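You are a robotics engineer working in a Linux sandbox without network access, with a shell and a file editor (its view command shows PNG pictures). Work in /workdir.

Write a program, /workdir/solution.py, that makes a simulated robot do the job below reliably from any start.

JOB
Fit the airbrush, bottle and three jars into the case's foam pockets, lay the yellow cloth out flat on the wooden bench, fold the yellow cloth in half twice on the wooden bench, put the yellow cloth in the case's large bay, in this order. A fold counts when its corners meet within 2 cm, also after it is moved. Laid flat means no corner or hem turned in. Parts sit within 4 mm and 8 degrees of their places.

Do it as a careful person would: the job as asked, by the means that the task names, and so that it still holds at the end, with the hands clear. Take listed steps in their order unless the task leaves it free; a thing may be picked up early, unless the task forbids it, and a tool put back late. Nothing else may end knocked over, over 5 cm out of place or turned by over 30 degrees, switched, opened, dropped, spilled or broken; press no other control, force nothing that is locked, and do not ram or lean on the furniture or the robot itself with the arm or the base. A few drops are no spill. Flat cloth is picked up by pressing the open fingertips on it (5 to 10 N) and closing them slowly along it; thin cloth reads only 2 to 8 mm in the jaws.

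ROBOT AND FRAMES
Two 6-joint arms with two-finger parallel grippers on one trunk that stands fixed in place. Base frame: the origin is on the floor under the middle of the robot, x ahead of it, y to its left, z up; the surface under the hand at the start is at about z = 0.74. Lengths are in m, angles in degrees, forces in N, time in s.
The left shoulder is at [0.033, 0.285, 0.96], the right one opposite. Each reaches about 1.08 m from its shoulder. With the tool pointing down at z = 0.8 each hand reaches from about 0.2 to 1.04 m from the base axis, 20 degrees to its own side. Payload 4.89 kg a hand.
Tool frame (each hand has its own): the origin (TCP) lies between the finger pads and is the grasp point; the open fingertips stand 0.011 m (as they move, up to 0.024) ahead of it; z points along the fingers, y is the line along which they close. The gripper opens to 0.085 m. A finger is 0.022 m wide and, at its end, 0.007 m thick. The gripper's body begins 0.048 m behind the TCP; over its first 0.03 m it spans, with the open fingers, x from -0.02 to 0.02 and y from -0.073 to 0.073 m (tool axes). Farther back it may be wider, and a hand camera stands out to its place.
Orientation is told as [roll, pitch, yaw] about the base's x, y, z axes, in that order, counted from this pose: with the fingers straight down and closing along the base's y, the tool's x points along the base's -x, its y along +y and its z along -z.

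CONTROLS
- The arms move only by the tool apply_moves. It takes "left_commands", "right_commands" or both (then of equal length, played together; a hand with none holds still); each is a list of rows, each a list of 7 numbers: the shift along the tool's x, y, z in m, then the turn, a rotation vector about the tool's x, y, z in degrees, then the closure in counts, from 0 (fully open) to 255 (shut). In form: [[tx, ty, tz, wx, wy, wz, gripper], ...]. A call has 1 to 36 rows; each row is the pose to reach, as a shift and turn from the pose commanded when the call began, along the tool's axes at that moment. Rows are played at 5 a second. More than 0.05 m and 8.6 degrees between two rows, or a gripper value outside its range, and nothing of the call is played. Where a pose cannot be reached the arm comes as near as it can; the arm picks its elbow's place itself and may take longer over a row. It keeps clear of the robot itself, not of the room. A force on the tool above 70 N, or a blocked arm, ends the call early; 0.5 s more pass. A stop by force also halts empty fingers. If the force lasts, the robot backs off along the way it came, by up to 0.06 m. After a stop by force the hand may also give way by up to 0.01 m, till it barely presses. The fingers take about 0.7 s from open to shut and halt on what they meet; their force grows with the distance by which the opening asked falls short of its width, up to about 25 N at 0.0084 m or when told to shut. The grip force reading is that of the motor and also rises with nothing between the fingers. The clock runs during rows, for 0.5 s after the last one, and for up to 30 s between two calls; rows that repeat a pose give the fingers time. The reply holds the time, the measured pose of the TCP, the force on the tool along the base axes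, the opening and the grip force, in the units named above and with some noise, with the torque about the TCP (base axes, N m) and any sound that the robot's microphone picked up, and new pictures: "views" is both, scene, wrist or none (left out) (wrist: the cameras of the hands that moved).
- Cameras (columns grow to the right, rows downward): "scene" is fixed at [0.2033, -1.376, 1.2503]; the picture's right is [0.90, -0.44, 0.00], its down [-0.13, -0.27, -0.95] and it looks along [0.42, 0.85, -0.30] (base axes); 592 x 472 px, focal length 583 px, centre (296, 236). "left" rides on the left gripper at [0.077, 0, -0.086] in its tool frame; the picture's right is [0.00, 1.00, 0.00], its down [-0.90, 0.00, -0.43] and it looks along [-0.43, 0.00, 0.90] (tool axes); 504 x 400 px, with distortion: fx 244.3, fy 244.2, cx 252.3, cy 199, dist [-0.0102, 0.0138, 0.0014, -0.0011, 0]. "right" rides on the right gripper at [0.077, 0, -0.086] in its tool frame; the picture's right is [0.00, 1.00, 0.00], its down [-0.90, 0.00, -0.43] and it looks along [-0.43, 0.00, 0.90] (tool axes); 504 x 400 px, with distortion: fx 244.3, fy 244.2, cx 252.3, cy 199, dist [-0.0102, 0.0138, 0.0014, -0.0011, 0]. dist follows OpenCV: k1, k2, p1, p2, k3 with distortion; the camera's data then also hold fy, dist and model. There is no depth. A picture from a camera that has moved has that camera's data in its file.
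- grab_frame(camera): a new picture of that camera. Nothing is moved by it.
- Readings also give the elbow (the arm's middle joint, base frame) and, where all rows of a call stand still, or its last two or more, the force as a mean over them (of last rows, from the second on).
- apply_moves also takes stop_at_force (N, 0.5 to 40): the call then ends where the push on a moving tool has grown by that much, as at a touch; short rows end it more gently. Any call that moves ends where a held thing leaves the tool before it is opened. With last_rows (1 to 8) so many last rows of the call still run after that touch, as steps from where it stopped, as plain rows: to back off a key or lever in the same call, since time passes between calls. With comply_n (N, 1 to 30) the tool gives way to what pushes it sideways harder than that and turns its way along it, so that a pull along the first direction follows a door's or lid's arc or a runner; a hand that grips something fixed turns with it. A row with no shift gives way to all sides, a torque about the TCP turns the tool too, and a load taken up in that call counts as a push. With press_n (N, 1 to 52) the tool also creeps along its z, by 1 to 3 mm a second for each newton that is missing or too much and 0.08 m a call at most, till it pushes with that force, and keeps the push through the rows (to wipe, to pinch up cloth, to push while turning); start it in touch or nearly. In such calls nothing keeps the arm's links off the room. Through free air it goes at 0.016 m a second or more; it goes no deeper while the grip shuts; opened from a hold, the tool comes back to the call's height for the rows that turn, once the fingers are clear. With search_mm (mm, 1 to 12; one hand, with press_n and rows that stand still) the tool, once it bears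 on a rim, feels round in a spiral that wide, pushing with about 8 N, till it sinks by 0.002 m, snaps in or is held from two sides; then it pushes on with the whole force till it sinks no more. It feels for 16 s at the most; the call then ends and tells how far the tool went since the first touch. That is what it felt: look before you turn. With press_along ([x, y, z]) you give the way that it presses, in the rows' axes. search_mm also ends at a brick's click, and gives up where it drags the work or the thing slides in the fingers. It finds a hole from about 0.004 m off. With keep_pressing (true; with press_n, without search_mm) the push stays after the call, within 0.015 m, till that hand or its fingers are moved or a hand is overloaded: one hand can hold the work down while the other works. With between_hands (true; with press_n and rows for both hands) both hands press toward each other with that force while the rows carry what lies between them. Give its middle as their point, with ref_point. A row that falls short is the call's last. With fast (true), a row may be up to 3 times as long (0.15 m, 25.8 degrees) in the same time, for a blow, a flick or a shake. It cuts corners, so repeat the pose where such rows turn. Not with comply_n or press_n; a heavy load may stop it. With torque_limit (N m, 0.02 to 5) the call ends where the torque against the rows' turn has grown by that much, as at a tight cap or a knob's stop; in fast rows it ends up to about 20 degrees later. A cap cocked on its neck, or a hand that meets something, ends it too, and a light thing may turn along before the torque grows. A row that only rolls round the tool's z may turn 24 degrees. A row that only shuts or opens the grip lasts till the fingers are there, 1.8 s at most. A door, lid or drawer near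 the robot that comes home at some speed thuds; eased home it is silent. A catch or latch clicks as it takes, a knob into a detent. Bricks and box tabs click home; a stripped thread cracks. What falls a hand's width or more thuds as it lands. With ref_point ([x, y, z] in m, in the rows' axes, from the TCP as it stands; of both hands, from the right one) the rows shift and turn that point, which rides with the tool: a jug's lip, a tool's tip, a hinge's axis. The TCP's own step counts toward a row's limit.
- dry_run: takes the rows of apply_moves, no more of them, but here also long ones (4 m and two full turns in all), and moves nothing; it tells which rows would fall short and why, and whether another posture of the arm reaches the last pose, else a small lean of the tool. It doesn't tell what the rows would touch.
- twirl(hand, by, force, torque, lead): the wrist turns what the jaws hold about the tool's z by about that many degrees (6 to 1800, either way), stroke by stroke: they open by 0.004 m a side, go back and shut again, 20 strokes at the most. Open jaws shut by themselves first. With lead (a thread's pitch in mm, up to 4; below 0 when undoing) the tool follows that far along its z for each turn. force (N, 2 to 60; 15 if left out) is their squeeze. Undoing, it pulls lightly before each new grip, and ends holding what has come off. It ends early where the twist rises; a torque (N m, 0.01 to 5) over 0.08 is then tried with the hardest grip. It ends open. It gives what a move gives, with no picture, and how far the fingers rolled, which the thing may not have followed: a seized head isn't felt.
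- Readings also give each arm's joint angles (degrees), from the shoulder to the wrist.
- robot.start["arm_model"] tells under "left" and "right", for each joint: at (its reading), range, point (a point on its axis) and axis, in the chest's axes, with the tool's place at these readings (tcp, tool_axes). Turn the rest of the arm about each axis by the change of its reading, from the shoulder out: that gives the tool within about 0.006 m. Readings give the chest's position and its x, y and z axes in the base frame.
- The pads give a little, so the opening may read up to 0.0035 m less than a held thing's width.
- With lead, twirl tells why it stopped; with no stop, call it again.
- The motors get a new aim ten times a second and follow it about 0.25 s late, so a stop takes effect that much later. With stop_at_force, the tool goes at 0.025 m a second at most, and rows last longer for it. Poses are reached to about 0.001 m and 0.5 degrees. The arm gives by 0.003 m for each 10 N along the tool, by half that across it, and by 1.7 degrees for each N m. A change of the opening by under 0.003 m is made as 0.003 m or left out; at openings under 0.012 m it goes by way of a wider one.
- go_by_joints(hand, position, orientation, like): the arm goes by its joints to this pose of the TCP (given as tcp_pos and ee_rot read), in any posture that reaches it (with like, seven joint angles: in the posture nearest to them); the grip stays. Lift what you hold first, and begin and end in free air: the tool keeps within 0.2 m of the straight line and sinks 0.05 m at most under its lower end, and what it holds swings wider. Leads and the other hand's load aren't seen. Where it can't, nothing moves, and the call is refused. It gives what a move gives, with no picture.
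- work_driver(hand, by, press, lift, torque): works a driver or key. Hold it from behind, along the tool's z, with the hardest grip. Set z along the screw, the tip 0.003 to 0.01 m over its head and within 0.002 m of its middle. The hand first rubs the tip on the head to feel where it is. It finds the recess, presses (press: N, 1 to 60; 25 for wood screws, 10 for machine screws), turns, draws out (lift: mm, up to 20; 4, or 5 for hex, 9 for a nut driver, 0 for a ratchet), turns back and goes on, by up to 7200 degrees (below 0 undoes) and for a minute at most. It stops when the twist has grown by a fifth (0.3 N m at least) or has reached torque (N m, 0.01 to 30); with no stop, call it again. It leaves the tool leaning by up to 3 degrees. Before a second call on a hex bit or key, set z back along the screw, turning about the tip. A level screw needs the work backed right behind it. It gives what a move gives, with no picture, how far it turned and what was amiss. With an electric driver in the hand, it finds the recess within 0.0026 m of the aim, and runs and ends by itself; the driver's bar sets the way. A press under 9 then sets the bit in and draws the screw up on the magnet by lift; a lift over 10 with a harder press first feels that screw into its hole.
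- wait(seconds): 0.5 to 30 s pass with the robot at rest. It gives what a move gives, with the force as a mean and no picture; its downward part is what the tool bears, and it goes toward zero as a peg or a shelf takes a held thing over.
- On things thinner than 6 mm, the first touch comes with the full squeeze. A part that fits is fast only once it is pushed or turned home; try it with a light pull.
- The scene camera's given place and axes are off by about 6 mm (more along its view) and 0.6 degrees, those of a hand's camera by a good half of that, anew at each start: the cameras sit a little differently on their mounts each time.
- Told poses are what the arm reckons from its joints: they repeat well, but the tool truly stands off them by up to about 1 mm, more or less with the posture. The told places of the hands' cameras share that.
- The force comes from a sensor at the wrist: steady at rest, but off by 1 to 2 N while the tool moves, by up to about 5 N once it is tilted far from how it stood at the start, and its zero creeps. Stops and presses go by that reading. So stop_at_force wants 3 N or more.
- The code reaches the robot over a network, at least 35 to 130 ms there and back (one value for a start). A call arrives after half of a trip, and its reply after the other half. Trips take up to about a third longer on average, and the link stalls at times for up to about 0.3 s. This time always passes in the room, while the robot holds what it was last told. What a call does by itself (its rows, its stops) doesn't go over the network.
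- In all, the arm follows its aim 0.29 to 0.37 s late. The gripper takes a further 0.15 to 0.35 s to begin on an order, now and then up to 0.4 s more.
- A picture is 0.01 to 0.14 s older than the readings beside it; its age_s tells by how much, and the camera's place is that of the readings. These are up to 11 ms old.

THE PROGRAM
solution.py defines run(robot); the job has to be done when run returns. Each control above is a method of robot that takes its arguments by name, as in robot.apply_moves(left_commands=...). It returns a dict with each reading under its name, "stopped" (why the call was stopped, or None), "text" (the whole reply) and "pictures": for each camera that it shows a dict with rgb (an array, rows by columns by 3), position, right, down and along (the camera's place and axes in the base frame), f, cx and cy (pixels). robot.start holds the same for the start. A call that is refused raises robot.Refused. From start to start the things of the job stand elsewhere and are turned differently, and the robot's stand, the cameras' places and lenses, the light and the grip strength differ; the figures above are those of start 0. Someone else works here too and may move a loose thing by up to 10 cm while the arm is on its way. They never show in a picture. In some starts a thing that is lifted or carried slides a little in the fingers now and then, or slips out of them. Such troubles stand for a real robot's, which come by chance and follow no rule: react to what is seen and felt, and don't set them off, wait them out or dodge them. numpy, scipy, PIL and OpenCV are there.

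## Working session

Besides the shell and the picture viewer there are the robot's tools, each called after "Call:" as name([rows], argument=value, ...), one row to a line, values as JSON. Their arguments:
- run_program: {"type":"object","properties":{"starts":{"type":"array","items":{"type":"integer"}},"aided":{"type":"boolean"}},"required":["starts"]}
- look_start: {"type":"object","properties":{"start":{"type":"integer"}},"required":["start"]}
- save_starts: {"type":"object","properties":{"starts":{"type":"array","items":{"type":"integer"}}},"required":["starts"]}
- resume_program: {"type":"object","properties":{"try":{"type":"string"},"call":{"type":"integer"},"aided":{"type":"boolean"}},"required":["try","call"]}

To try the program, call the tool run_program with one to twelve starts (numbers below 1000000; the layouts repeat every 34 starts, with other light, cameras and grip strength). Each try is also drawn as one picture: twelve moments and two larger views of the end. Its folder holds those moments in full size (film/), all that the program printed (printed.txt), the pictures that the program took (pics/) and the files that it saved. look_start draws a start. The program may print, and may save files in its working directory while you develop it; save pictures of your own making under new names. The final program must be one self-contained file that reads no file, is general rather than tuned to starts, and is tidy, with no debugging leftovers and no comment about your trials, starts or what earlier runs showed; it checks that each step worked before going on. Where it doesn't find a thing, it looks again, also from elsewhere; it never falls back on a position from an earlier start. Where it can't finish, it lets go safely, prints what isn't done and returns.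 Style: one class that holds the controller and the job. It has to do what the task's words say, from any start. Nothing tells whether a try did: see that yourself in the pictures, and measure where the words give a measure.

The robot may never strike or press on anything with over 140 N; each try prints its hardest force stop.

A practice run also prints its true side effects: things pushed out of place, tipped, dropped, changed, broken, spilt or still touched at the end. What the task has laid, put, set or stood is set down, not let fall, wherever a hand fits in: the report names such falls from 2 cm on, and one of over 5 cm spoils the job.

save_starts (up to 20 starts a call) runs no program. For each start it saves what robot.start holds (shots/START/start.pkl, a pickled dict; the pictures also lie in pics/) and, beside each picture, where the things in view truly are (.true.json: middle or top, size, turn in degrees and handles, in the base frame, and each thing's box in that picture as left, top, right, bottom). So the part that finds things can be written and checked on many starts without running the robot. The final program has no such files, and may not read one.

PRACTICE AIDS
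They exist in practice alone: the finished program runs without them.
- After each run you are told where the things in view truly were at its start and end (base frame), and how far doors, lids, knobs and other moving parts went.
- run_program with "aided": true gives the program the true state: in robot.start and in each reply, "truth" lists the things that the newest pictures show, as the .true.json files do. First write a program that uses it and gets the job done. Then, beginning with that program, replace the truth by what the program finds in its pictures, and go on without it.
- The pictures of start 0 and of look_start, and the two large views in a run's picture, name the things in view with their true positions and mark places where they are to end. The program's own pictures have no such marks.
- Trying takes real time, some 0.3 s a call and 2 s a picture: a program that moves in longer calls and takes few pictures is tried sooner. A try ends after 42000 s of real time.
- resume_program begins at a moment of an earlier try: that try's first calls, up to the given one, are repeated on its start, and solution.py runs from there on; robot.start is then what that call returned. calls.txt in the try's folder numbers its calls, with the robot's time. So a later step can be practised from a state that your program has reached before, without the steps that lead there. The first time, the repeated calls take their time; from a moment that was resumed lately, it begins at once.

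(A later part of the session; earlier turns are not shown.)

```bash
cd /workdir && cat src/00_head.py src/10_class.py src/75_lay.py
```

```text
"""Packs an airbrush kit into its case, then spreads, folds and stows the yellow cloth."""
import functools
import itertools
from types import SimpleNamespace as Record

import cv2
import numpy as np
from scipy import ndimage, optimize
from scipy.spatial.transform import Rotation

HANDS = ("left", "right")
OTHER = {"left": "right", "right": "left"}
UP = np.array([0.0, 0.0, 1.0])
TOOL_DOWN = np.diag([-1.0, 1.0, -1.0])
FULL_OPENING = 0.0853
CAMERA_PLACE = np.array([0.077, 0.0, -0.086])
HAND_BALLS = np.array([[0.08, 0, -0.095, 0.032], [0.05, 0, -0.125, 0.03], [0, 0.045, -0.06, 0.028],
                       [0, -0.045, -0.06, 0.028], [0, 0.035, -0.01, 0.022], [0, -0.035, -0.01, 0.022],
                       [0, 0, 0.005, 0.02]])
FINGER_REACH = 0.0238
CLEAR_HEIGHT = 0.15
# Straight pieces of the open gripper's outline as its own camera sees it: one half, tool axes, mm.
GRIPPER_EDGES = np.array([[9.1, -43.1, 9.0, 9.2, -47.8, 9.1], [-10.9, -42.4, -25.7, -10.9, -42.5, 8.4],
                          [-9.1, -42.9, 11.0, 5.4, -42.8, 11.0], [-11.0, -45.4, -27.0, -11.0, -42.3, -27.0],
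                          [17.2, -21.7, -58.7, 17.1, -29.1, -50.1], [11.0, -7.2, -49.7, 10.9, -13.6, -49.6],
                          [10.9, -0.6, -51.6, 10.6, -6.0, -50.0], [7.7, -55.1, -9.7, 7.7, -55.1, -24.6],
                          [8.4, -58.4, -32.6, 7.9, -65.3, -34.6]]).reshape(-1, 2, 3) / 1000

BENCH_SIZE = (0.79, 1.19)
BOARD_SIZE = (0.2, 0.24, 0.008)
MAP_STEP, SHAPE_STEP = 0.004, 0.0015
SURVEY_STOPS, SURVEY_HEIGHT = [(0.4, 0.36, -0.16), (0.56, 0.3, -0.24), (0.72, 0.36, -0.16)], 0.33

# The case in its own axes: the origin under its middle, the large bay toward +y.
CASE_SIZE = (0.2386, 0.3426, 0.0315)
BAY_MIDDLE, BAY_SIZE = np.array([0.0, 0.066, 0.004]), (0.232, 0.204)
FOAM_TOP, POCKET_FLOOR = 0.0245, 0.0135
ROUND_POCKETS = [(0.0838, -0.0677, 0.0199), (0.0239, -0.0657, 0.0164), (-0.0319, -0.0657, 0.0164), (-0.0877, -0.0657, 0.0164)]
AIRBRUSH_POCKET = np.array([
    (-81.7, -138), (-81.7, -121.2), (-52.7, -121.2), (-52.7, -95.8), (-33.1, -95.8), (-33.1, -121.2), (-18.6, -121.2),
    (-18.6, -111.4), (-7, -111.4), (-7, -121.2), (3.1, -121.2), (3.1, -103.7), (30.8, -103.7), (30.8, -121.2),
    (71.8, -121.2), (71.8, -138), (30.8, -138), (30.8, -155.5), (3.1, -155.5), (3.1, -138), (-3, -138), (-3, -163.5),
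    (-22.9, -163.5), (-22.9, -138)]) / 1000

CASE_SHARE = 0.32
PACK_STEPS = 26

CLOTH_SIDE = 0.33
HANG_HEIGHT = 0.52
HOLDS_CLOTH = 0.0007
CLOTH_STEPS, STRICT_STEPS = 36, 16
PINCH = 0.05
HEM_IN, SIDE_IN, FOLD_IN = 0.014, 0.016, 0.022
# Scooping up the edge of folded cloth: how far in the inner finger pins it, the jaws' opening, how high that finger stands
# over the outer one, the greatest lean, the push, and the least opening at which the jaws hold all layers.
TWO_LAYERS = Record(inset=0.036, opening=0.044, thick=0.002, lean=8, force=10, held=0.0037)
FOUR_LAYERS = Record(inset=0.064, opening=0.074, thick=0.0033, lean=7, force=11, held=0.0055)
LAYING_LEAN = 25
MOST_PUSH = 0.038


class Trouble(Exception):
    """A step that can't be done."""


def unit(v):
    v = np.asarray(v, float)
    return v / max(np.linalg.norm(v), 1e-12)


def norm(v):
    return float(np.linalg.norm(v))


def wrap(degrees):
    return (degrees + 180.0) % 360.0 - 180.0


def turn(axis, degrees):
    return Rotation.from_rotvec(unit(axis) * degrees, degrees=True).as_matrix()


def tool(roll=0.0, pitch=0.0, yaw=0.0):
    """Tool axes (as columns) for an orientation as the robot tells it."""
    return Rotation.from_euler("xyz", [roll, pitch, yaw], degrees=True).as_matrix() @ TOOL_DOWN


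def heading(v):
    return float(np.degrees(np.arctan2(v[1], v[0])))


def upright(R):
    return tool(yaw=heading(-R[:, 0]))


def toward(degrees):
    return np.array([np.cos(np.radians(degrees)), np.sin(np.radians(degrees)), 0.0])


def at_height(p, z):
    return np.array([p[0], p[1], z], float)


def finger_reach(opening):
    """How far the fingertips stand ahead of the TCP."""
    return float(np.interp(opening, [0, 0.02, 0.04, 0.055, 0.07, FULL_OPENING], [FINGER_REACH, 0.0237, 0.0225, 0.0202, 0.0165, 0.011]))


def angle_about(axis, a, b):
    """Angle from a to b round the axis."""
    a, b = a - axis * (a @ axis), b - axis * (b @ axis)
    return float(np.degrees(np.arctan2(axis @ np.cross(a, b), a @ b)))


def gap_between(balls, others):
    return float(np.min(np.linalg.norm(balls[:, None, :3] - others[None, :, :3], axis=2) - balls[:, 3:] - others[:, 3]))


def box_at(middle, yaw, size, top, rounding=0.0):
    return Record(middle=at_height(middle, 0), yaw=yaw, half=np.array(size[:2]) / 2 - rounding, top=top, rounding=rounding)


def outside(box, points):
    """Level distance of points from an upright box, below zero inside it."""
    local = np.abs((np.asarray(points)[..., :2] - box.middle[:2]) @ turn(UP, box.yaw)[:2, :2]) - box.half
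    return np.linalg.norm(np.maximum(local, 0), axis=-1) + np.minimum(local.max(axis=-1), 0) - box.rounding


def placed(frame, pose):
    """A pose that is given in a frame's axes, in the axes that the frame is given in."""
    return frame[0] + frame[1] @ pose[0], frame[1] @ pose[1]


def relative(frame, pose):
    return frame[1].T @ (pose[0] - frame[0]), frame[1].T @ pose[1]


def backed(pose, distance):
    """A tool pose, drawn back along the fingers."""
    return pose[0] - distance * pose[1][:, 2], pose[1]


def lifted(pose, height):
    return pose[0] + height * UP, pose[1]


def per_hand(steps):
    """Each hand's list of poses, from steps that have a pose for every hand."""
    return {hand: [step[hand] for step in steps] for hand in steps[0]}


def degrees_between(a, b):
    return float(np.degrees(np.arccos(np.clip(unit(a) @ unit(b), -1, 1))))


class Job:
    """The robot's controller and the job that it does."""

    def __init__(self, robot):
        self.robot = robot
        self.reading = dict(robot.start)
        self.closure = {hand: 0 for hand in HANDS}
        self.mount = {camera: np.zeros(6) for camera in HANDS + ("scene",)}
        self.wood = {}
        self.top = 0.74
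        self.bench = Record(near=-9.0, far=9.0, right=-9.0, left=9.0)
        self.boxes = {}
        self.heap = None
        self.case = None
        self.parts = []
        self.packed = set()
        self.held_width = 0.0
        self.homes = {}
        self.cloth_at = None
        self.bitten = []
        self.holding = None
        self.led = np.zeros(3)
        self.tugs = 2
        self.arms = {}
        for hand in HANDS:
            self.measure_arm(hand)

    # ------------------------------------------------------------------ pinching and laying

    def footing(self, place, R, opening):
        """The pose in which jaws that come down at a place meet something, and how far a fingertip is off the ground then."""
        swept = [(x, y, finger_reach(opening)) for x in (-0.011, 0, 0.011) for y in np.linspace(-opening / 2, opening / 2, 11)]
        points = at_height(place, 0) + np.vstack([finger_points(opening), swept]) @ R.T
        boxes = [box for name, box in self.boxes.items() if name not in ("case", "shirt")] + case_boxes(self.case)
        z = max(self.top - points[:, 2].min(), *((box.top - points[:, 2])[outside(box, points) < 0.003].max(initial=0) for box in boxes))
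        fingertips = place + np.outer([1, -1], R[:, 1]) * (opening + 0.007) / 2
        return (at_height(place, z), R), z - finger_reach(opening) - self.ground(fingertips).min()

    def grip_choices(self, places, opening, uneven=0.001):
        """Poses for hands that close along given directions at given places, the roomiest first."""
        found = []
        for flips in itertools.product((-90, 90), repeat=len(places)):
            feet = {hand: self.footing(p, tool(yaw=heading(closing) + flip), opening) for (hand, (p, closing)), flip in zip(places.items(), flips)}
            if all(off < uneven for _, off in feet.values()):
                grips = {hand: pose for hand, (pose, _) in feet.items()}
                between = self.apart(self.others_parked(grips))
                if min(between, *(self.room(hand, *lifted(grips[hand], z), margin=2.0) for hand in grips for z in (0, 0.13))) > 0.004:
                    roll = sum(max(abs(self.posture(hand, *grips[hand]).joints[5]) - 100, 0) for hand in grips)
                    found.append((min(between, 0.1) - 0.001 * roll, grips))
        return [grips for _, grips in sorted(found, key=lambda entry: -entry[0])]

    def stands(self, places, out, opening):
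        """Ways for the hands to stand with one pad at each place and the other farther out; each as places and upright axes."""
        return [{hand: (places[hand], R) for hand, (_, R) in grips.items()}
                for grips in self.grip_choices({hand: (p + opening / 2 * out, out) for hand, p in places.items()}, opening)]

    def edge_poses(self, stands, out, height, lean, opening=0.0):
        """The poses of hands that lean toward out, their inner pads' ends so high over their stands."""
        return {hand: on_edge(at_height(p, self.ground(p) + height), R, out, lean, opening) for hand, (p, R) in stands.items()}

    def press(self, hands, force):
        self.play({hand: [self.pose(hand)] * 6 for hand in hands}, press_n=force)

    def touch_down(self, grips, opening, force):
        """Sets open fingertips on the cloth."""
        self.come({hand: lifted(pose, 0.025) for hand, pose in grips.items()}, opening)
        self.move({hand: [lifted(pose, 0.006)] for hand, pose in grips.items()}, speed=0.025, stop_at_force=6)
        self.press(grips, force)

    def rub(self, shifts, openings, force, rows):
        """Takes the jaws from one opening to another and each hand along by its shift, with the fingertips pressed down all the while."""
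        shares = np.clip(np.arange(rows + 2) / rows, 0, 1)
        widths = np.interp(shares, [0, 1], openings)
        ways = [(t, finger_reach(openings[0]) - finger_reach(width)) for t, width in zip(shares, widths)]
        self.play({hand: [backed((self.pose(hand)[0] + t * shift, self.pose(hand)[1]), -sink) for t, sink in ways[:1] + ways[:-1]]
                   for hand, shift in shifts.items()}, {hand: [self.counts(width) for width in widths] for hand in shifts}, press_n=force)

    def pinch(self, grips, opening, force=8):
        """Pinches the lying cloth and lifts it a little; False where a hand has got none."""
        self.touch_down(grips, opening, force)
        self.rub(dict.fromkeys(grips, 0.0), (opening, 0.0), force, 10)
        self.shift(list(grips), 0.025 * UP, speed=0.06)
        return all(HOLDS_CLOTH < self.opening(hand) < 0.014 for hand in grips)

    def scoop(self, stands, out, layers):
        """One finger pins the folded cloth while the other comes in along the bench under its edge; False where layers are left behind."""
        widths = np.interp(np.arange(12), [0, 10], [layers.opening, 0])
        leans = np.minimum(np.degrees(np.arcsin(layers.thick / (widths + 0.007))), layers.lean)
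        steps = [self.edge_poses(stands, out, layers.thick, lean, width) for lean, width in zip(leans, widths)]
        self.touch_down(steps[0], layers.opening, layers.force)
        self.play({hand: [(step[hand][0] + self.pose(hand)[0] - steps[0][hand][0], step[hand][1]) for step in steps[:1] + steps[:-1]] for hand in stands},
                  {hand: [self.counts(width) for width in widths] for hand in stands}, press_n=layers.force)
        self.shift(list(stands), 0.02 * UP, speed=0.06)
        return min(map(self.opening, stands)) > layers.held

    def iron(self, stands, out, layers):
        """One finger pins the cloth while the other strokes it flat toward its edge."""
        wide = min(layers.opening + 0.018, 0.082)
        self.touch_down(self.edge_poses(stands, out, 0.004, 0), 0.0, 6)
        self.rub(dict.fromkeys(stands, wide / 2 * out), (0.0, wide), 6, 8)
        self.rise(stands)

    def unscoop(self, stands, out, layers):
        """Undoes a scoop that went wrong."""
        self.through([self.edge_poses(stands, out, 0.011, LAYING_LEAN)], speed=0.05)
        self.release(stands, out, 0.05)
        self.iron(moved(stands, -0.014 * out), out, layers)

    def land(self, hands, back=0.0):
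        """Lowers shut fingers onto the cloth that they hold, moving back over the last of the way."""
        ways = {}
        for hand in hands:
            p, R = self.pose(hand)
            z = self.ground(p, 0.012) + FINGER_REACH + 0.005
            ways[hand] = [(at_height(p, min(p[2], z + 0.026)), R), (at_height(p + back, z), R)]
        self.move(ways, speed=0.05)

    def unpinch(self, hands):
        """Undoes a pinch that went wrong."""
        self.land(hands)
        self.press(hands, 5)
        self.rub(dict.fromkeys(hands, 0.0), (0.0, PINCH), 5, 4)
        self.rise(hands)

    def smooth_out(self, out):
        """Sets the held hem down and strokes it toward out, so that it isn't left turned in."""
        self.land(HANDS, -0.025 * out)
        self.press(HANDS, 6)
        self.rub(dict.fromkeys(HANDS, 0.076 * out), (0.0, 0.062), 6, 11)
        self.rise(HANDS)

    def release(self, hands, out, opening=0.044):
        """Lets the laid cloth go, the hands moving toward out so that the fingers behind don't rub over it."""
        share = np.linspace(0, 1, 5)[[1, 2, 3, 4, 4]]
        self.play({hand: [(self.pose(hand)[0] + t * opening / 2 * out, self.pose(hand)[1]) for t in share] for hand in hands},
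                  {hand: [self.counts(min(1.5 * t, 1) * opening) for t in share] for hand in hands})
        self.move({hand: leaving(self.pose(hand), self.top) for hand in hands}, speed=0.15)

    def with_release(self, steps, out):
        """Both hands' poses through steps that lay cloth down, and through letting it go."""
        ends = moved(steps[-1], 0.025 * out)
        steps = [*steps, ends, *({hand: leaving(pose, self.top)[k] for hand, pose in ends.items()} for k in (0, 1))]
        return per_hand([self.others_parked(step) for step in steps])

    @staticmethod
    def in_frame(poses, facing):
        """Poses as seen from their middle, looking in a direction."""
        frame, middle = turn(UP, facing), np.mean([p for p, _ in poses.values()], axis=0)
        return {hand: (frame.T @ (p - middle) * [1, 1, 0], frame.T @ R) for hand, (p, R) in poses.items()}

    def drag_way(self, lay):
        """Waypoints that lay down cloth hanging so deep under the fingers, trailing as they move out to their end."""
        frame, depth, touch = turn(UP, lay.out), lay.depth, lay.depth + FINGER_REACH
        steps = [(-depth - lay.slide, touch + 0.03, lay.lean), (-depth - lay.slide + 0.005, touch + 0.012, lay.lean),
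                 (-depth, touch - 0.02, lay.lean), (-0.02, lay.height + 0.008, 0), (0.0, lay.height, 0)]
        return {hand: [(at_height(lay.end + frame @ (p + [x, 0, 0]), self.ground(lay.end + frame @ p, 0.015) + z),
                        frame @ turn([0, 1, 0], lean) @ R) for x, z, lean in steps] for hand, (p, R) in lay.hold.items()}

    def lays(self, holds, outline, depth, final=True, slide=0.07, height=0.032, course=0, enough=0.04):
        """Ways to lay the cloth down, the best first: those that have enough room round it, near the robot's middle and on course.

        Each way to hold it gives the hands' poses and the heading in which it may be dragged from them. The outline is
        seen from the hands' middle, looking that way. Unless the lay is final, the cloth may lie on the board."""
        grid, found = self.bench_grid(0.0125), []
        off_all, off_tall, off_tall_on_way = self.free_map(), self.free_map(0.02), self.free_map(0.02, edge=False)
        for (grips, facing), out in itertools.product(holds, range(-180, 180, 10)):
            hold, frame, ends = self.in_frame(grips, facing), turn(UP, out), grid
            if abs(wrap(out - facing)) > 125 or (len(hold) == 2 and unit(frame @ hold["left"][0])[1] < -0.01):
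                continue
            for hand, (p, _) in hold.items():
                ends = ends[self.within_reach(hand, ends + frame @ (p + [0.05, 0, 0]), 0.31, 0.9)
                            & self.within_reach(hand, ends + frame @ (p - [depth + slide, 0, 0]), 0.3, 0.92)]
            lying = ends[:, None] + outline @ frame.T
            clear = off_all(lying).min(axis=1)
            gap = np.minimum(clear if final else off_tall(lying).min(axis=1), off_tall_on_way(lying - slide * toward(out)).min(axis=1) + 0.03)
            merit = (np.minimum(gap, enough) + 0.1 * np.minimum(clear, 2 * enough) - 0.008 * abs(np.sin(np.radians(out - course)))
                     - 4e-5 * abs(wrap(out - facing)) - 0.03 * np.linalg.norm(lying.mean(axis=1)[:, :2] - [0.58, 0], axis=1))
            found += [(merit[k] - 1e-4 * lean, Record(grips=grips, hold=hold, end=ends[k], out=out, swing=wrap(out - facing), gap=gap[k], depth=depth,
                                                      slide=slide, height=height, lean=lean))
                      for k in np.argsort(-merit)[:15:3] for lean in (0, 22)]
        return [lay for _, lay in sorted(found, key=lambda entry: -entry[0])[:400]]

    def can_lay(self, lay):
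        rows = {hand: [lifted(lay.grips[hand], 0.03), *points, lifted((points[-1][0] + 0.05 * toward(lay.out), points[-1][1]), 0.12)]
                for hand, points in self.drag_way(lay).items()}
        return self.leeway({hand: rows.get(hand, [self.park(hand)] * 7) for hand in HANDS}) > 0.006

    def plan_spread(self, holds, depth):
        """Where to lay the cloth out by two corners, with room to stroke its hem forward and to tug it back."""
        return next(filter(self.can_lay, self.lays(holds, oblong(depth + 0.04, depth + 0.15, CLOTH_SIDE), depth, slide=0.05, height=0.07)), None)

    def carry_to(self, goals):
        """Carries the cloth to where the hands are at their goals, turning two hands as one."""
        if len(goals) == 1:
            return self.move({hand: [goal] for hand, goal in goals.items()}, speed=0.13, turn_speed=30)
        start = {hand: self.pose(hand) for hand in HANDS}
        middles = [(poses["left"][0] + poses["right"][0]) / 2 for poses in (start, goals)]
        lines = [poses["left"][0] - poses["right"][0] for poses in (start, goals)]
        swing = wrap(heading(lines[1]) - heading(lines[0]))
        ways = {hand: Rotation.from_matrix(start[hand][1].T @ turn(UP, -swing) @ goals[hand][1]).as_rotvec() for hand in HANDS}
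        targets = {hand: [] for hand in HANDS}
        for t in np.linspace(0, 1, 2 + int(abs(swing) / 15))[1:]:
            line = toward(heading(lines[0]) + t * swing) * (norm(lines[0]) + t * (norm(lines[1]) - norm(lines[0])))
            for hand in HANDS:
                targets[hand].append((middles[0] + t * (middles[1] - middles[0]) + self.side(hand) * line / 2,
                                      turn(UP, t * swing) @ start[hand][1] @ Rotation.from_rotvec(t * ways[hand]).as_matrix()))
        return self.move(targets, speed=0.16, turn_speed=34)

    def drag(self, lay):
        """Lays the hanging cloth down."""
        points = self.drag_way(lay)
        self.carry_to({hand: way[0] for hand, way in points.items()})
        self.cloth_at = lay.end - lay.depth / 2 * toward(lay.out)
        self.keep_hold(points)
        self.move({hand: way[1:] for hand, way in points.items()}, speed=0.11)
        self.keep_hold(points)
```

```bash
cd /workdir && cat src/30_motion.py src/70_air.py src/60_space.py
```

```text
    # ------------------------------------------------------------------ motion

    def pose(self, hand):
        return np.array(self.reading[hand + "_tcp_pos"], float), tool(*self.reading[hand + "_ee_rot"])

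    def opening(self, hand):
        return float(self.reading[hand + "_gripper_width"])

    def force(self, hand):
        return np.array(self.reading[hand + "_ft_force"], float)

    def between(self, hand, start, end):
        """The straight way from one pose to another, rolling the wrist the way that its range allows."""
        (p0, R0), (p1, R1) = start, end
        local = R0.T @ R1
        axis = np.cross(UP, local[:, 2])
        swing = unit(axis) * np.degrees(np.arctan2(norm(axis), local[2, 2]))
        twist = heading((Rotation.from_rotvec(-swing, degrees=True).as_matrix() @ local)[:, 0])
        place = lambda t, roll: (p0 + t * (p1 - p0),
                                 R0 @ Rotation.from_rotvec(t * swing, degrees=True).as_matrix() @ turn(UP, t * roll))
        postures = [self.posture(hand, *place(t, twist)) for t in np.linspace(0, 1, 9)]
        rolls = np.array([q.joints[5] for q in postures if q is not None])
        if len(rolls) > 1:
            extra = (rolls[-1] - rolls[0]) - wrap(np.diff(rolls)).sum()
            twist += 360.0 * round(extra / 360.0) * self.arms[hand].sign[5]
        return (lambda t: place(t, twist)), norm(p1 - p0), norm(swing), abs(twist)

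    def plan(self, targets, speed, turn_speed=38.0):
        """Poses, row by row, that take the hands through their waypoints together, easing in and out."""
        legs = {}
        for hand, points in targets.items():
            points = [self.pose(hand)] + list(points)
            legs[hand] = [self.between(hand, a, b) for a, b in zip(points, points[1:])]
        count = max(len(leg) for leg in legs.values())
        lasts = [max(max(leg[k][1] / speed, np.hypot(leg[k][2], leg[k][3]) / turn_speed, 1e-4)
                     for leg in legs.values() if k < len(leg)) for k in range(count)]
        ends = np.concatenate([[0], np.cumsum(lasts)])
        steps = int(np.ceil(ends[-1] * 5))
        pace = np.array([0.5] + [1.0] * (steps - 1) + [0.5, 0.15]) if steps > 1 else np.array([0.8, 0.2])
        rows = {hand: [] for hand in targets}
        for moment in np.cumsum(pace) / pace.sum() * ends[-1]:
            k = int(min(np.searchsorted(ends, moment, side="right") - 1, count - 1))
            for hand, leg in legs.items():
                rows[hand].append(leg[k][0](min((moment - ends[k]) / lasts[k], 1.0)) if k < len(leg) else leg[-1][0](1.0))
        return rows

    def play(self, poses, closures=None, **options):
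        """Plays rows of absolute poses; True where all of them were played."""
        total = len(next(iter(poses.values())))
        calls = int(np.ceil(total / 36))
        origin = {hand: self.pose(hand) for hand in poses}
        for chunk in np.array_split(np.arange(total), calls):
            commands = {}
            for hand, rows in poses.items():
                p0, R0 = origin[hand]
                grips = (closures or {}).get(hand) or [self.closure[hand]] * total
                commands[hand + "_commands"] = [
                    [*map(float, R0.T @ (rows[k][0] - p0)),
                     *map(float, Rotation.from_matrix(R0.T @ rows[k][1]).as_rotvec(degrees=True)), int(grips[k])]
                    for k in chunk]
                origin[hand] = rows[chunk[-1]]
                self.closure[hand] = int(grips[chunk[-1]])
            reply = self.robot.apply_moves(**commands, **options)
            self.reading.update(reply)
            if reply["stopped"] or "out of reach" in reply["text"]:
                return False
        return True

    def move(self, targets, speed=0.22, opening=None, turn_speed=38.0, **options):
        """Takes each hand in targets through its list of poses; the jaws go to the opening on the way."""
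        if opening is not None:
            for hand in targets:
                self.closure[hand] = self.counts(opening)
        return self.play(self.plan(targets, speed, turn_speed), **options)

    def through(self, steps, **options):
        """Takes the hands through steps, each of which has a pose for every one of them."""
        return self.move(per_hand(steps), **options)

    def hurry(self, targets, **options):
        """A brisk move, for empty hands in free air."""
        return self.move(targets, speed=0.38, turn_speed=70.0, fast=True, **options)

    def travel(self, goals, brisk=False, **options):
        """Takes the hands to their goals by the first of a few ways that keeps clear of everything."""
        raised = lambda pose, z: (at_height(pose[0], max(pose[0][2], self.top + z)), pose[1])
        ways = [[{hand: [goal] for hand, goal in goals.items()}]]
        for z in (0.18, 0.3):
            ways.append([{hand: [raised(self.pose(hand), z), raised(goal, z), goal] for hand, goal in goals.items()}])
        ways.append([{hand: [raised(self.pose(hand), 0.18), self.park(hand), raised(goal, 0.18), goal]
                      for hand, goal in goals.items()}])
        best = None
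        for way in ways:
            least = self.leeway(self.plan(way[0], 0.22))
            if best is None or least > best[0] + 0.003:
                best = (least, way[0])
            if least > 0.012:
                break
        return self.hurry(best[1], **options) if brisk else self.move(best[1], **options)

    def park(self, hand):
        x, y, yaw = {"left": (0.42, 0.42, -45), "right": (0.4, -0.56, 20)}[hand]
        return np.array([x, y, self.top + 0.28]), tool(yaw=yaw)

    @staticmethod
    def side(hand):
        return 1 if hand == "left" else -1

    def idle(self):
        return [hand for hand in HANDS if hand != self.holding]

    def others_parked(self, poses):
        """The poses, and the parking place for an idle hand that has none."""
        return {**{hand: self.park(hand) for hand in self.idle()}, **poses}

    def come(self, poses, opening):
        """Brings empty hands to their poses from above."""
        self.rise(self.idle())
        self.closure.update({hand: self.counts(opening) for hand in poses})
        over = {hand: (at_height(p, max(p[2], self.top + CLEAR_HEIGHT)), R) for hand, (p, R) in poses.items()}
        self.travel(self.others_parked(over), brisk=True)
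        if any(over[hand][0][2] > poses[hand][0][2] + 0.001 for hand in poses):
            self.move({hand: [pose] for hand, pose in poses.items()}, speed=0.09)

    def rise(self, hands):
        """Takes hands straight up, till they are clear of all that is on the bench."""
        low = [hand for hand in hands if self.pose(hand)[0][2] < self.top + CLEAR_HEIGHT - 0.005]
        if low:
            self.move({hand: [(at_height(self.pose(hand)[0], self.top + CLEAR_HEIGHT), self.pose(hand)[1])] for hand in low}, speed=0.15)

    def go(self, hand, p=None, R=None, **options):
        here, axes = self.pose(hand)
        return self.move({hand: [(here if p is None else np.asarray(p, float), axes if R is None else R)]}, **options)

    def shift(self, hands, by, **options):
        return self.move({hand: [(self.pose(hand)[0] + by, self.pose(hand)[1])] for hand in hands}, **options)

    @staticmethod
    def counts(opening):
        return int(round(np.clip(255 * (1 - opening / FULL_OPENING), 0, 255)))

    def jaws(self, hands, opening, rows=1, **options):
        """Takes the jaws to an opening, over so many rows."""
        closures = {hand: [round(c) for c in np.linspace(self.closure[hand], self.counts(opening), rows + 1)[1:]]
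                    for hand in hands}
        return self.play({hand: [self.pose(hand)] * rows for hand in hands}, closures, **options)

    def put_down(self):
        """Sets down whatever the hands hold, where they are, and takes them clear."""
        hands = [hand for hand in HANDS if self.closure[hand] == 255 and self.opening(hand) > HOLDS_CLOTH]
        down_to = lambda z: {hand: [(at_height(self.pose(hand)[0], min(self.pose(hand)[0][2], self.top + z)), self.pose(hand)[1])] for hand in hands}
        if hands:
            self.move(down_to(0.17), speed=0.12)
            self.move(down_to(FINGER_REACH + 0.004), speed=0.025, stop_at_force=5)
            self.jaws(hands, max(map(self.opening, hands)) + 0.025, rows=3)
        self.holding = None
        self.rise(HANDS)

    def rest(self, seconds=0.5):
        self.reading.update(self.robot.wait(seconds=seconds))

    # ------------------------------------------------------------------ the cloth in the air

    def side_poses(self, hand, point, pitches):
        """Headings and axes in which a hand may come at a hanging point, the easiest first."""
        ahead = heading(point - self.arms[hand].base)
        for swing, pitch in itertools.product((0, 15, -15, 30, -30, 45, 60), pitches):
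            course = ahead - self.side(hand) * swing
            yield toward(course), tool(0, pitch, course)

    def side_room(self, hand, p, R, margin=4.0):
        """The same as room, for a hand that points sideways, whose wrist also has to keep off the robot's body."""
        arm = self.arms[hand]
        return min(self.room(hand, p, R, margin), norm((p - arm.hand * R[:, 2] - arm.base)[:2]) - 0.255)

    def station(self, holder):
        """A place high over free bench to hang the cloth, and a pose from which the other hand sees it there."""
        hand = OTHER[holder]
        grid = self.bench_grid(0.02)
        grid = grid[self.within_reach(holder, grid, 0.36, 0.69) & self.within_reach(hand, grid, 0.55, 0.9)]
        merit = (np.minimum(self.free(grid, 0.02), 0.14) + np.minimum(self.free(grid, 0.05, edge=False), 0.17)
                 - 0.15 * np.abs(grid[:, 1] + 0.1 * self.side(hand)) - 0.05 * self.within_reach(hand, grid, 0.0, 0.64))
        for spot in grid[np.argsort(-merit)]:
            place = spot + HANG_HEIGHT * UP
            if self.room(holder, place, tool(yaw=-90 * self.side(holder)), margin=3.0) < 0:
                continue
            for course, R in self.side_poses(hand, place, (-62, -52)):
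                p = spot + 0.22 * UP - 0.29 * course - R @ CAMERA_PLACE
                if self.room(hand, p, R) > 0.02:
                    return place, (p, R)
        raise Trouble("there is no room to hang the cloth up")

    def keep_hold(self, hands):
        if not all(self.opening(hand) > HOLDS_CLOTH for hand in hands):
            raise Trouble("the cloth has slipped out of the jaws")

    def find_tip(self, holder):
        """Hangs the cloth up and spins it before the other hand's camera; gives its lowest corner in the holder's axes."""
        hand = OTHER[holder]
        place, viewpoint = self.station(holder)
        spins = [tool(yaw=heading(place - self.arms[holder].base) - self.side(holder) * spin) for spin in (145, 100, 55, 10)]
        p, R = self.pose(hand)
        self.closure[hand] = 0
        ways = [{holder: [self.pose(holder), (place, spins[0])], hand: [(p + [0, 0.05 * self.side(hand), 0], R), *via, viewpoint]}
                for via in ([], [(viewpoint[0], upright(viewpoint[1]))])]
        self.move(max(ways, key=lambda way: self.leeway(self.plan(way, 0.22)) > 0), turn_speed=42)
        self.cloth_at = at_height(place, self.top)
        for drop in (0.0, 0.11, 0.2):
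            self.go(holder, place - drop * UP, spins[0])
            self.rest(1.0)
            self.keep_hold([holder])
            views = [in_tool_axes(self.look(hand), self.pose(holder))]
            if (yellow(views[0]) & views[0].seen).sum() > 4500:
                break
        for R in spins[1:]:
            self.go(holder, place - drop * UP, R, turn_speed=42)
            self.keep_hold([holder])
            views.append(in_tool_axes(self.look(hand), self.pose(holder)))
        tip = hanging_tip(views, 0.022)
        if tip is None or not 0.12 < tip.length < 0.5:
            raise Trouble("the hanging cloth isn't to be seen")
        return tip

    def take_tip(self, holder, tip):
        """The free hand comes at the hanging corner edge-on and takes it by its faces; False where it misses."""
        hand, p = OTHER[holder], self.pose(holder)[0]
        best = None
        for order, (course, axes) in enumerate(self.side_poses(hand, p, (-70, -60))):
            for way, height, away in itertools.product((tip.along, -tip.along), (0.14, 0.11, 0.17, 0.22), (0.0, 0.06, 0.12)):
                yaw = heading(course) - heading(TOOL_DOWN @ way)
                place, spun = at_height(p + away * unit(p - self.arms[hand].base), self.top + height + tip.grip[2]), tool(yaw=yaw)
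                target = place + spun @ tip.grip
                before = target - 0.095 * course
                gap = min(self.room(holder, place, spun, margin=2.0), self.room(hand, target, axes), self.side_room(hand, before, axes, margin=6.0))
                merit = (min(gap, 0.02) - 2e-4 * order - 5e-5 * abs(wrap(yaw + 90 * self.side(holder))) - 0.1 * max(way @ tip.grip, 0)
                         - 0.03 * away)
                if best is None or merit > best[0]:
                    best = (merit, place, spun, target, before, axes)
        _, place, spun, target, before, axes = best
        self.move({holder: [(place, spun)], hand: [(before, axes)]}, turn_speed=40)
        self.rest(1.0)
        self.go(hand, target, axes, speed=0.12)
        self.jaws([hand], 0.0, rows=2)
        if self.opening(hand) > HOLDS_CLOTH:
            return True
        self.jaws([hand], FULL_OPENING)
        self.go(hand, before)
        return False

    def level_hands(self, low, goals):
        """Swings the hand that holds the lower end up round the other one, till both are at their goals."""
        high = OTHER[low]
        start = {hand: self.pose(hand) for hand in HANDS}
        first, last = start[low][0] - start[high][0], goals[low][0] - goals[high][0]
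        ways = {hand: self.between(hand, start[hand], goals[hand])[0] for hand in HANDS}
        targets = {hand: [] for hand in HANDS}
        for t in (0.25, 0.5, 0.75, 1.0):
            p, R = ways[high](t)
            line = unit(unit(first) * np.cos(t * np.pi / 2) + unit(last) * np.sin(t * np.pi / 2))
            targets[high].append((p, R))
            targets[low].append((p + line * (norm(first) + t * (norm(last) - norm(first)) - 0.02 * np.sin(t * np.pi)),
                                 ways[low](t)[1]))
        return self.move(targets, speed=0.2, turn_speed=42)

    def abreast(self, middle, span):
        """Both hands side by side and pointing down, their cameras outward."""
        return {hand: (middle + [0, self.side(hand) * span / 2, 0], tool(yaw=-90 * self.side(hand))) for hand in HANDS}

    def span(self):
        return norm(self.pose("left")[0] - self.pose("right")[0])

    def stretch(self):
        """Draws the cloth taut between the hands, gently."""
        for rows in (9, 8, 8, 8):
            self.keep_hold(HANDS)
            (p, R), span = self.pose("left"), self.span()
            self.play({"left": [(p, R)] * rows}, press_n=3, press_along=[float(v) for v in R.T @ unit(p - self.pose("right")[0])])
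            if self.span() < span + 0.012:
                break
        self.keep_hold(HANDS)

    def find_diagonal(self, holder):
        """Passes the hanging cloth from hand to hand, by its lowest corner, till the hands hold two opposite corners."""
        by_corner = False
        for _ in range(7):
            tip = self.find_tip(holder)
            if self.take_tip(holder, tip):
                self.level_hands(OTHER[holder], self.abreast(self.cloth_at + 0.38 * UP, max(self.span() - 0.025, 0.17)))
                if by_corner and tip.length > 0.38 and min(map(self.opening, HANDS)) > HOLDS_CLOTH:
                    return self.stretch()
                if self.opening(OTHER[holder]) > HOLDS_CLOTH:
                    self.jaws([holder], FULL_OPENING, rows=2)
                    holder, by_corner = OTHER[holder], True
        raise Trouble("the cloth's corners weren't found")

    # ------------------------------------------------------------------ room on the bench

    def free(self, points, lowest=0.0, edge=True):
        """Level distance of points from the bench's ends and from all that stands higher than so much on it."""
        x, y = points[..., 0], points[..., 1]
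        gaps = [self.bench.far - x, self.bench.left - y, y - self.bench.right] + [x - self.bench.near] * edge
        return np.min(gaps + [outside(box, points) for box in self.boxes.values() if box.top > self.top + lowest], axis=0)

    def free_map(self, lowest=0.0, edge=True):
        """The same as free, as a function that is quick for very many points."""
        table = self.free(np.moveaxis(np.mgrid[0:1.3:0.003, -0.9:0.9:0.003], 0, -1), lowest, edge)
        return lambda points: table[tuple(np.moveaxis(np.clip(np.rint((points[..., :2] + [0, 0.9]) / 0.003), 0, np.array(table.shape) - 1).astype(int), -1, 0))]

    def bench_grid(self, step):
        x, y = np.mgrid[max(self.bench.near, 0.3):1.0:step, -0.45:0.55:step]
        return np.column_stack([x.ravel(), y.ravel(), np.full(x.size, self.top)])

    def within_reach(self, hand, points, nearest=0.33, farthest=0.88):
        span = np.linalg.norm((points - self.arms[hand].base)[..., :2], axis=-1)
        return (span > nearest) & (span < farthest)

    def note_packed(self):
        self.boxes.update({index: part_box(self.place_of(index)) for index in self.packed})

    def push(self, name, away):
        """Slides the board or the case a little, square to its sides; the case is pushed from within its bay."""
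        box = self.boxes[name]
        axes = turn(UP, box.yaw)
        side = int(np.argmax(np.abs(away @ axes)))
        way = axes[:, side] * np.sign(away @ axes[:, side])
        distance = min(MOST_PUSH - norm(box.middle - self.homes[name]), box.middle[1] - box.half @ np.abs(axes[1, :2]) - self.bench.right)
        if name == "case":
            wall = axes @ BAY_MIDDLE @ way + BAY_SIZE[side] / 2
        else:
            wall = -box.half[side]
        opening = 0.04 if name == "case" else 0.075
        for hand in sorted(HANDS, key=lambda hand: norm(box.middle - self.arms[hand].base)):
            for grips in self.grip_choices({hand: (box.middle + (wall - 0.021) * way, np.cross(UP, way))}, opening, uneven=0.009):
                p, R = lifted(grips[hand], 0.0025)
                if distance > 0.008 and self.room(hand, p + (0.01 + distance) * way, R) > -0.02:
                    self.come({hand: (p + 0.03 * UP, R)}, opening)
                    self.go(hand, p, speed=0.025, stop_at_force=6)
                    start = self.pose(hand)[0]
                    self.shift([hand], (0.01 + distance) * way, speed=0.02, stop_at_force=25)
                    box.middle = box.middle + max((self.pose(hand)[0] - start) @ way - 0.01, 0) * way
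                    self.shift([hand], -0.01 * way, speed=0.05)
                    self.rise([hand])
                    return

    def make_room(self):
        """Widens the space between the board and the case, where the cloth wouldn't lie free in it."""
        self.note_packed()
        grips = self.abreast(np.array([0.55, 0.0, self.top + 0.3]), CLOTH_SIDE - 2 * SIDE_IN)
        for name, other, wanted in (("board", "case", 0.025), ("case", "board", 0.015)):
            lay = self.plan_spread([(grips, 0), (grips, 180)], 0.27)
            if "board" in self.boxes and (lay is None or lay.gap < wanted):
                self.push(name, self.boxes[name].middle - self.boxes[other].middle)
                self.case = at_height(self.boxes["case"].middle, self.top), self.case[1]
                self.survey()
                self.note_packed()
```

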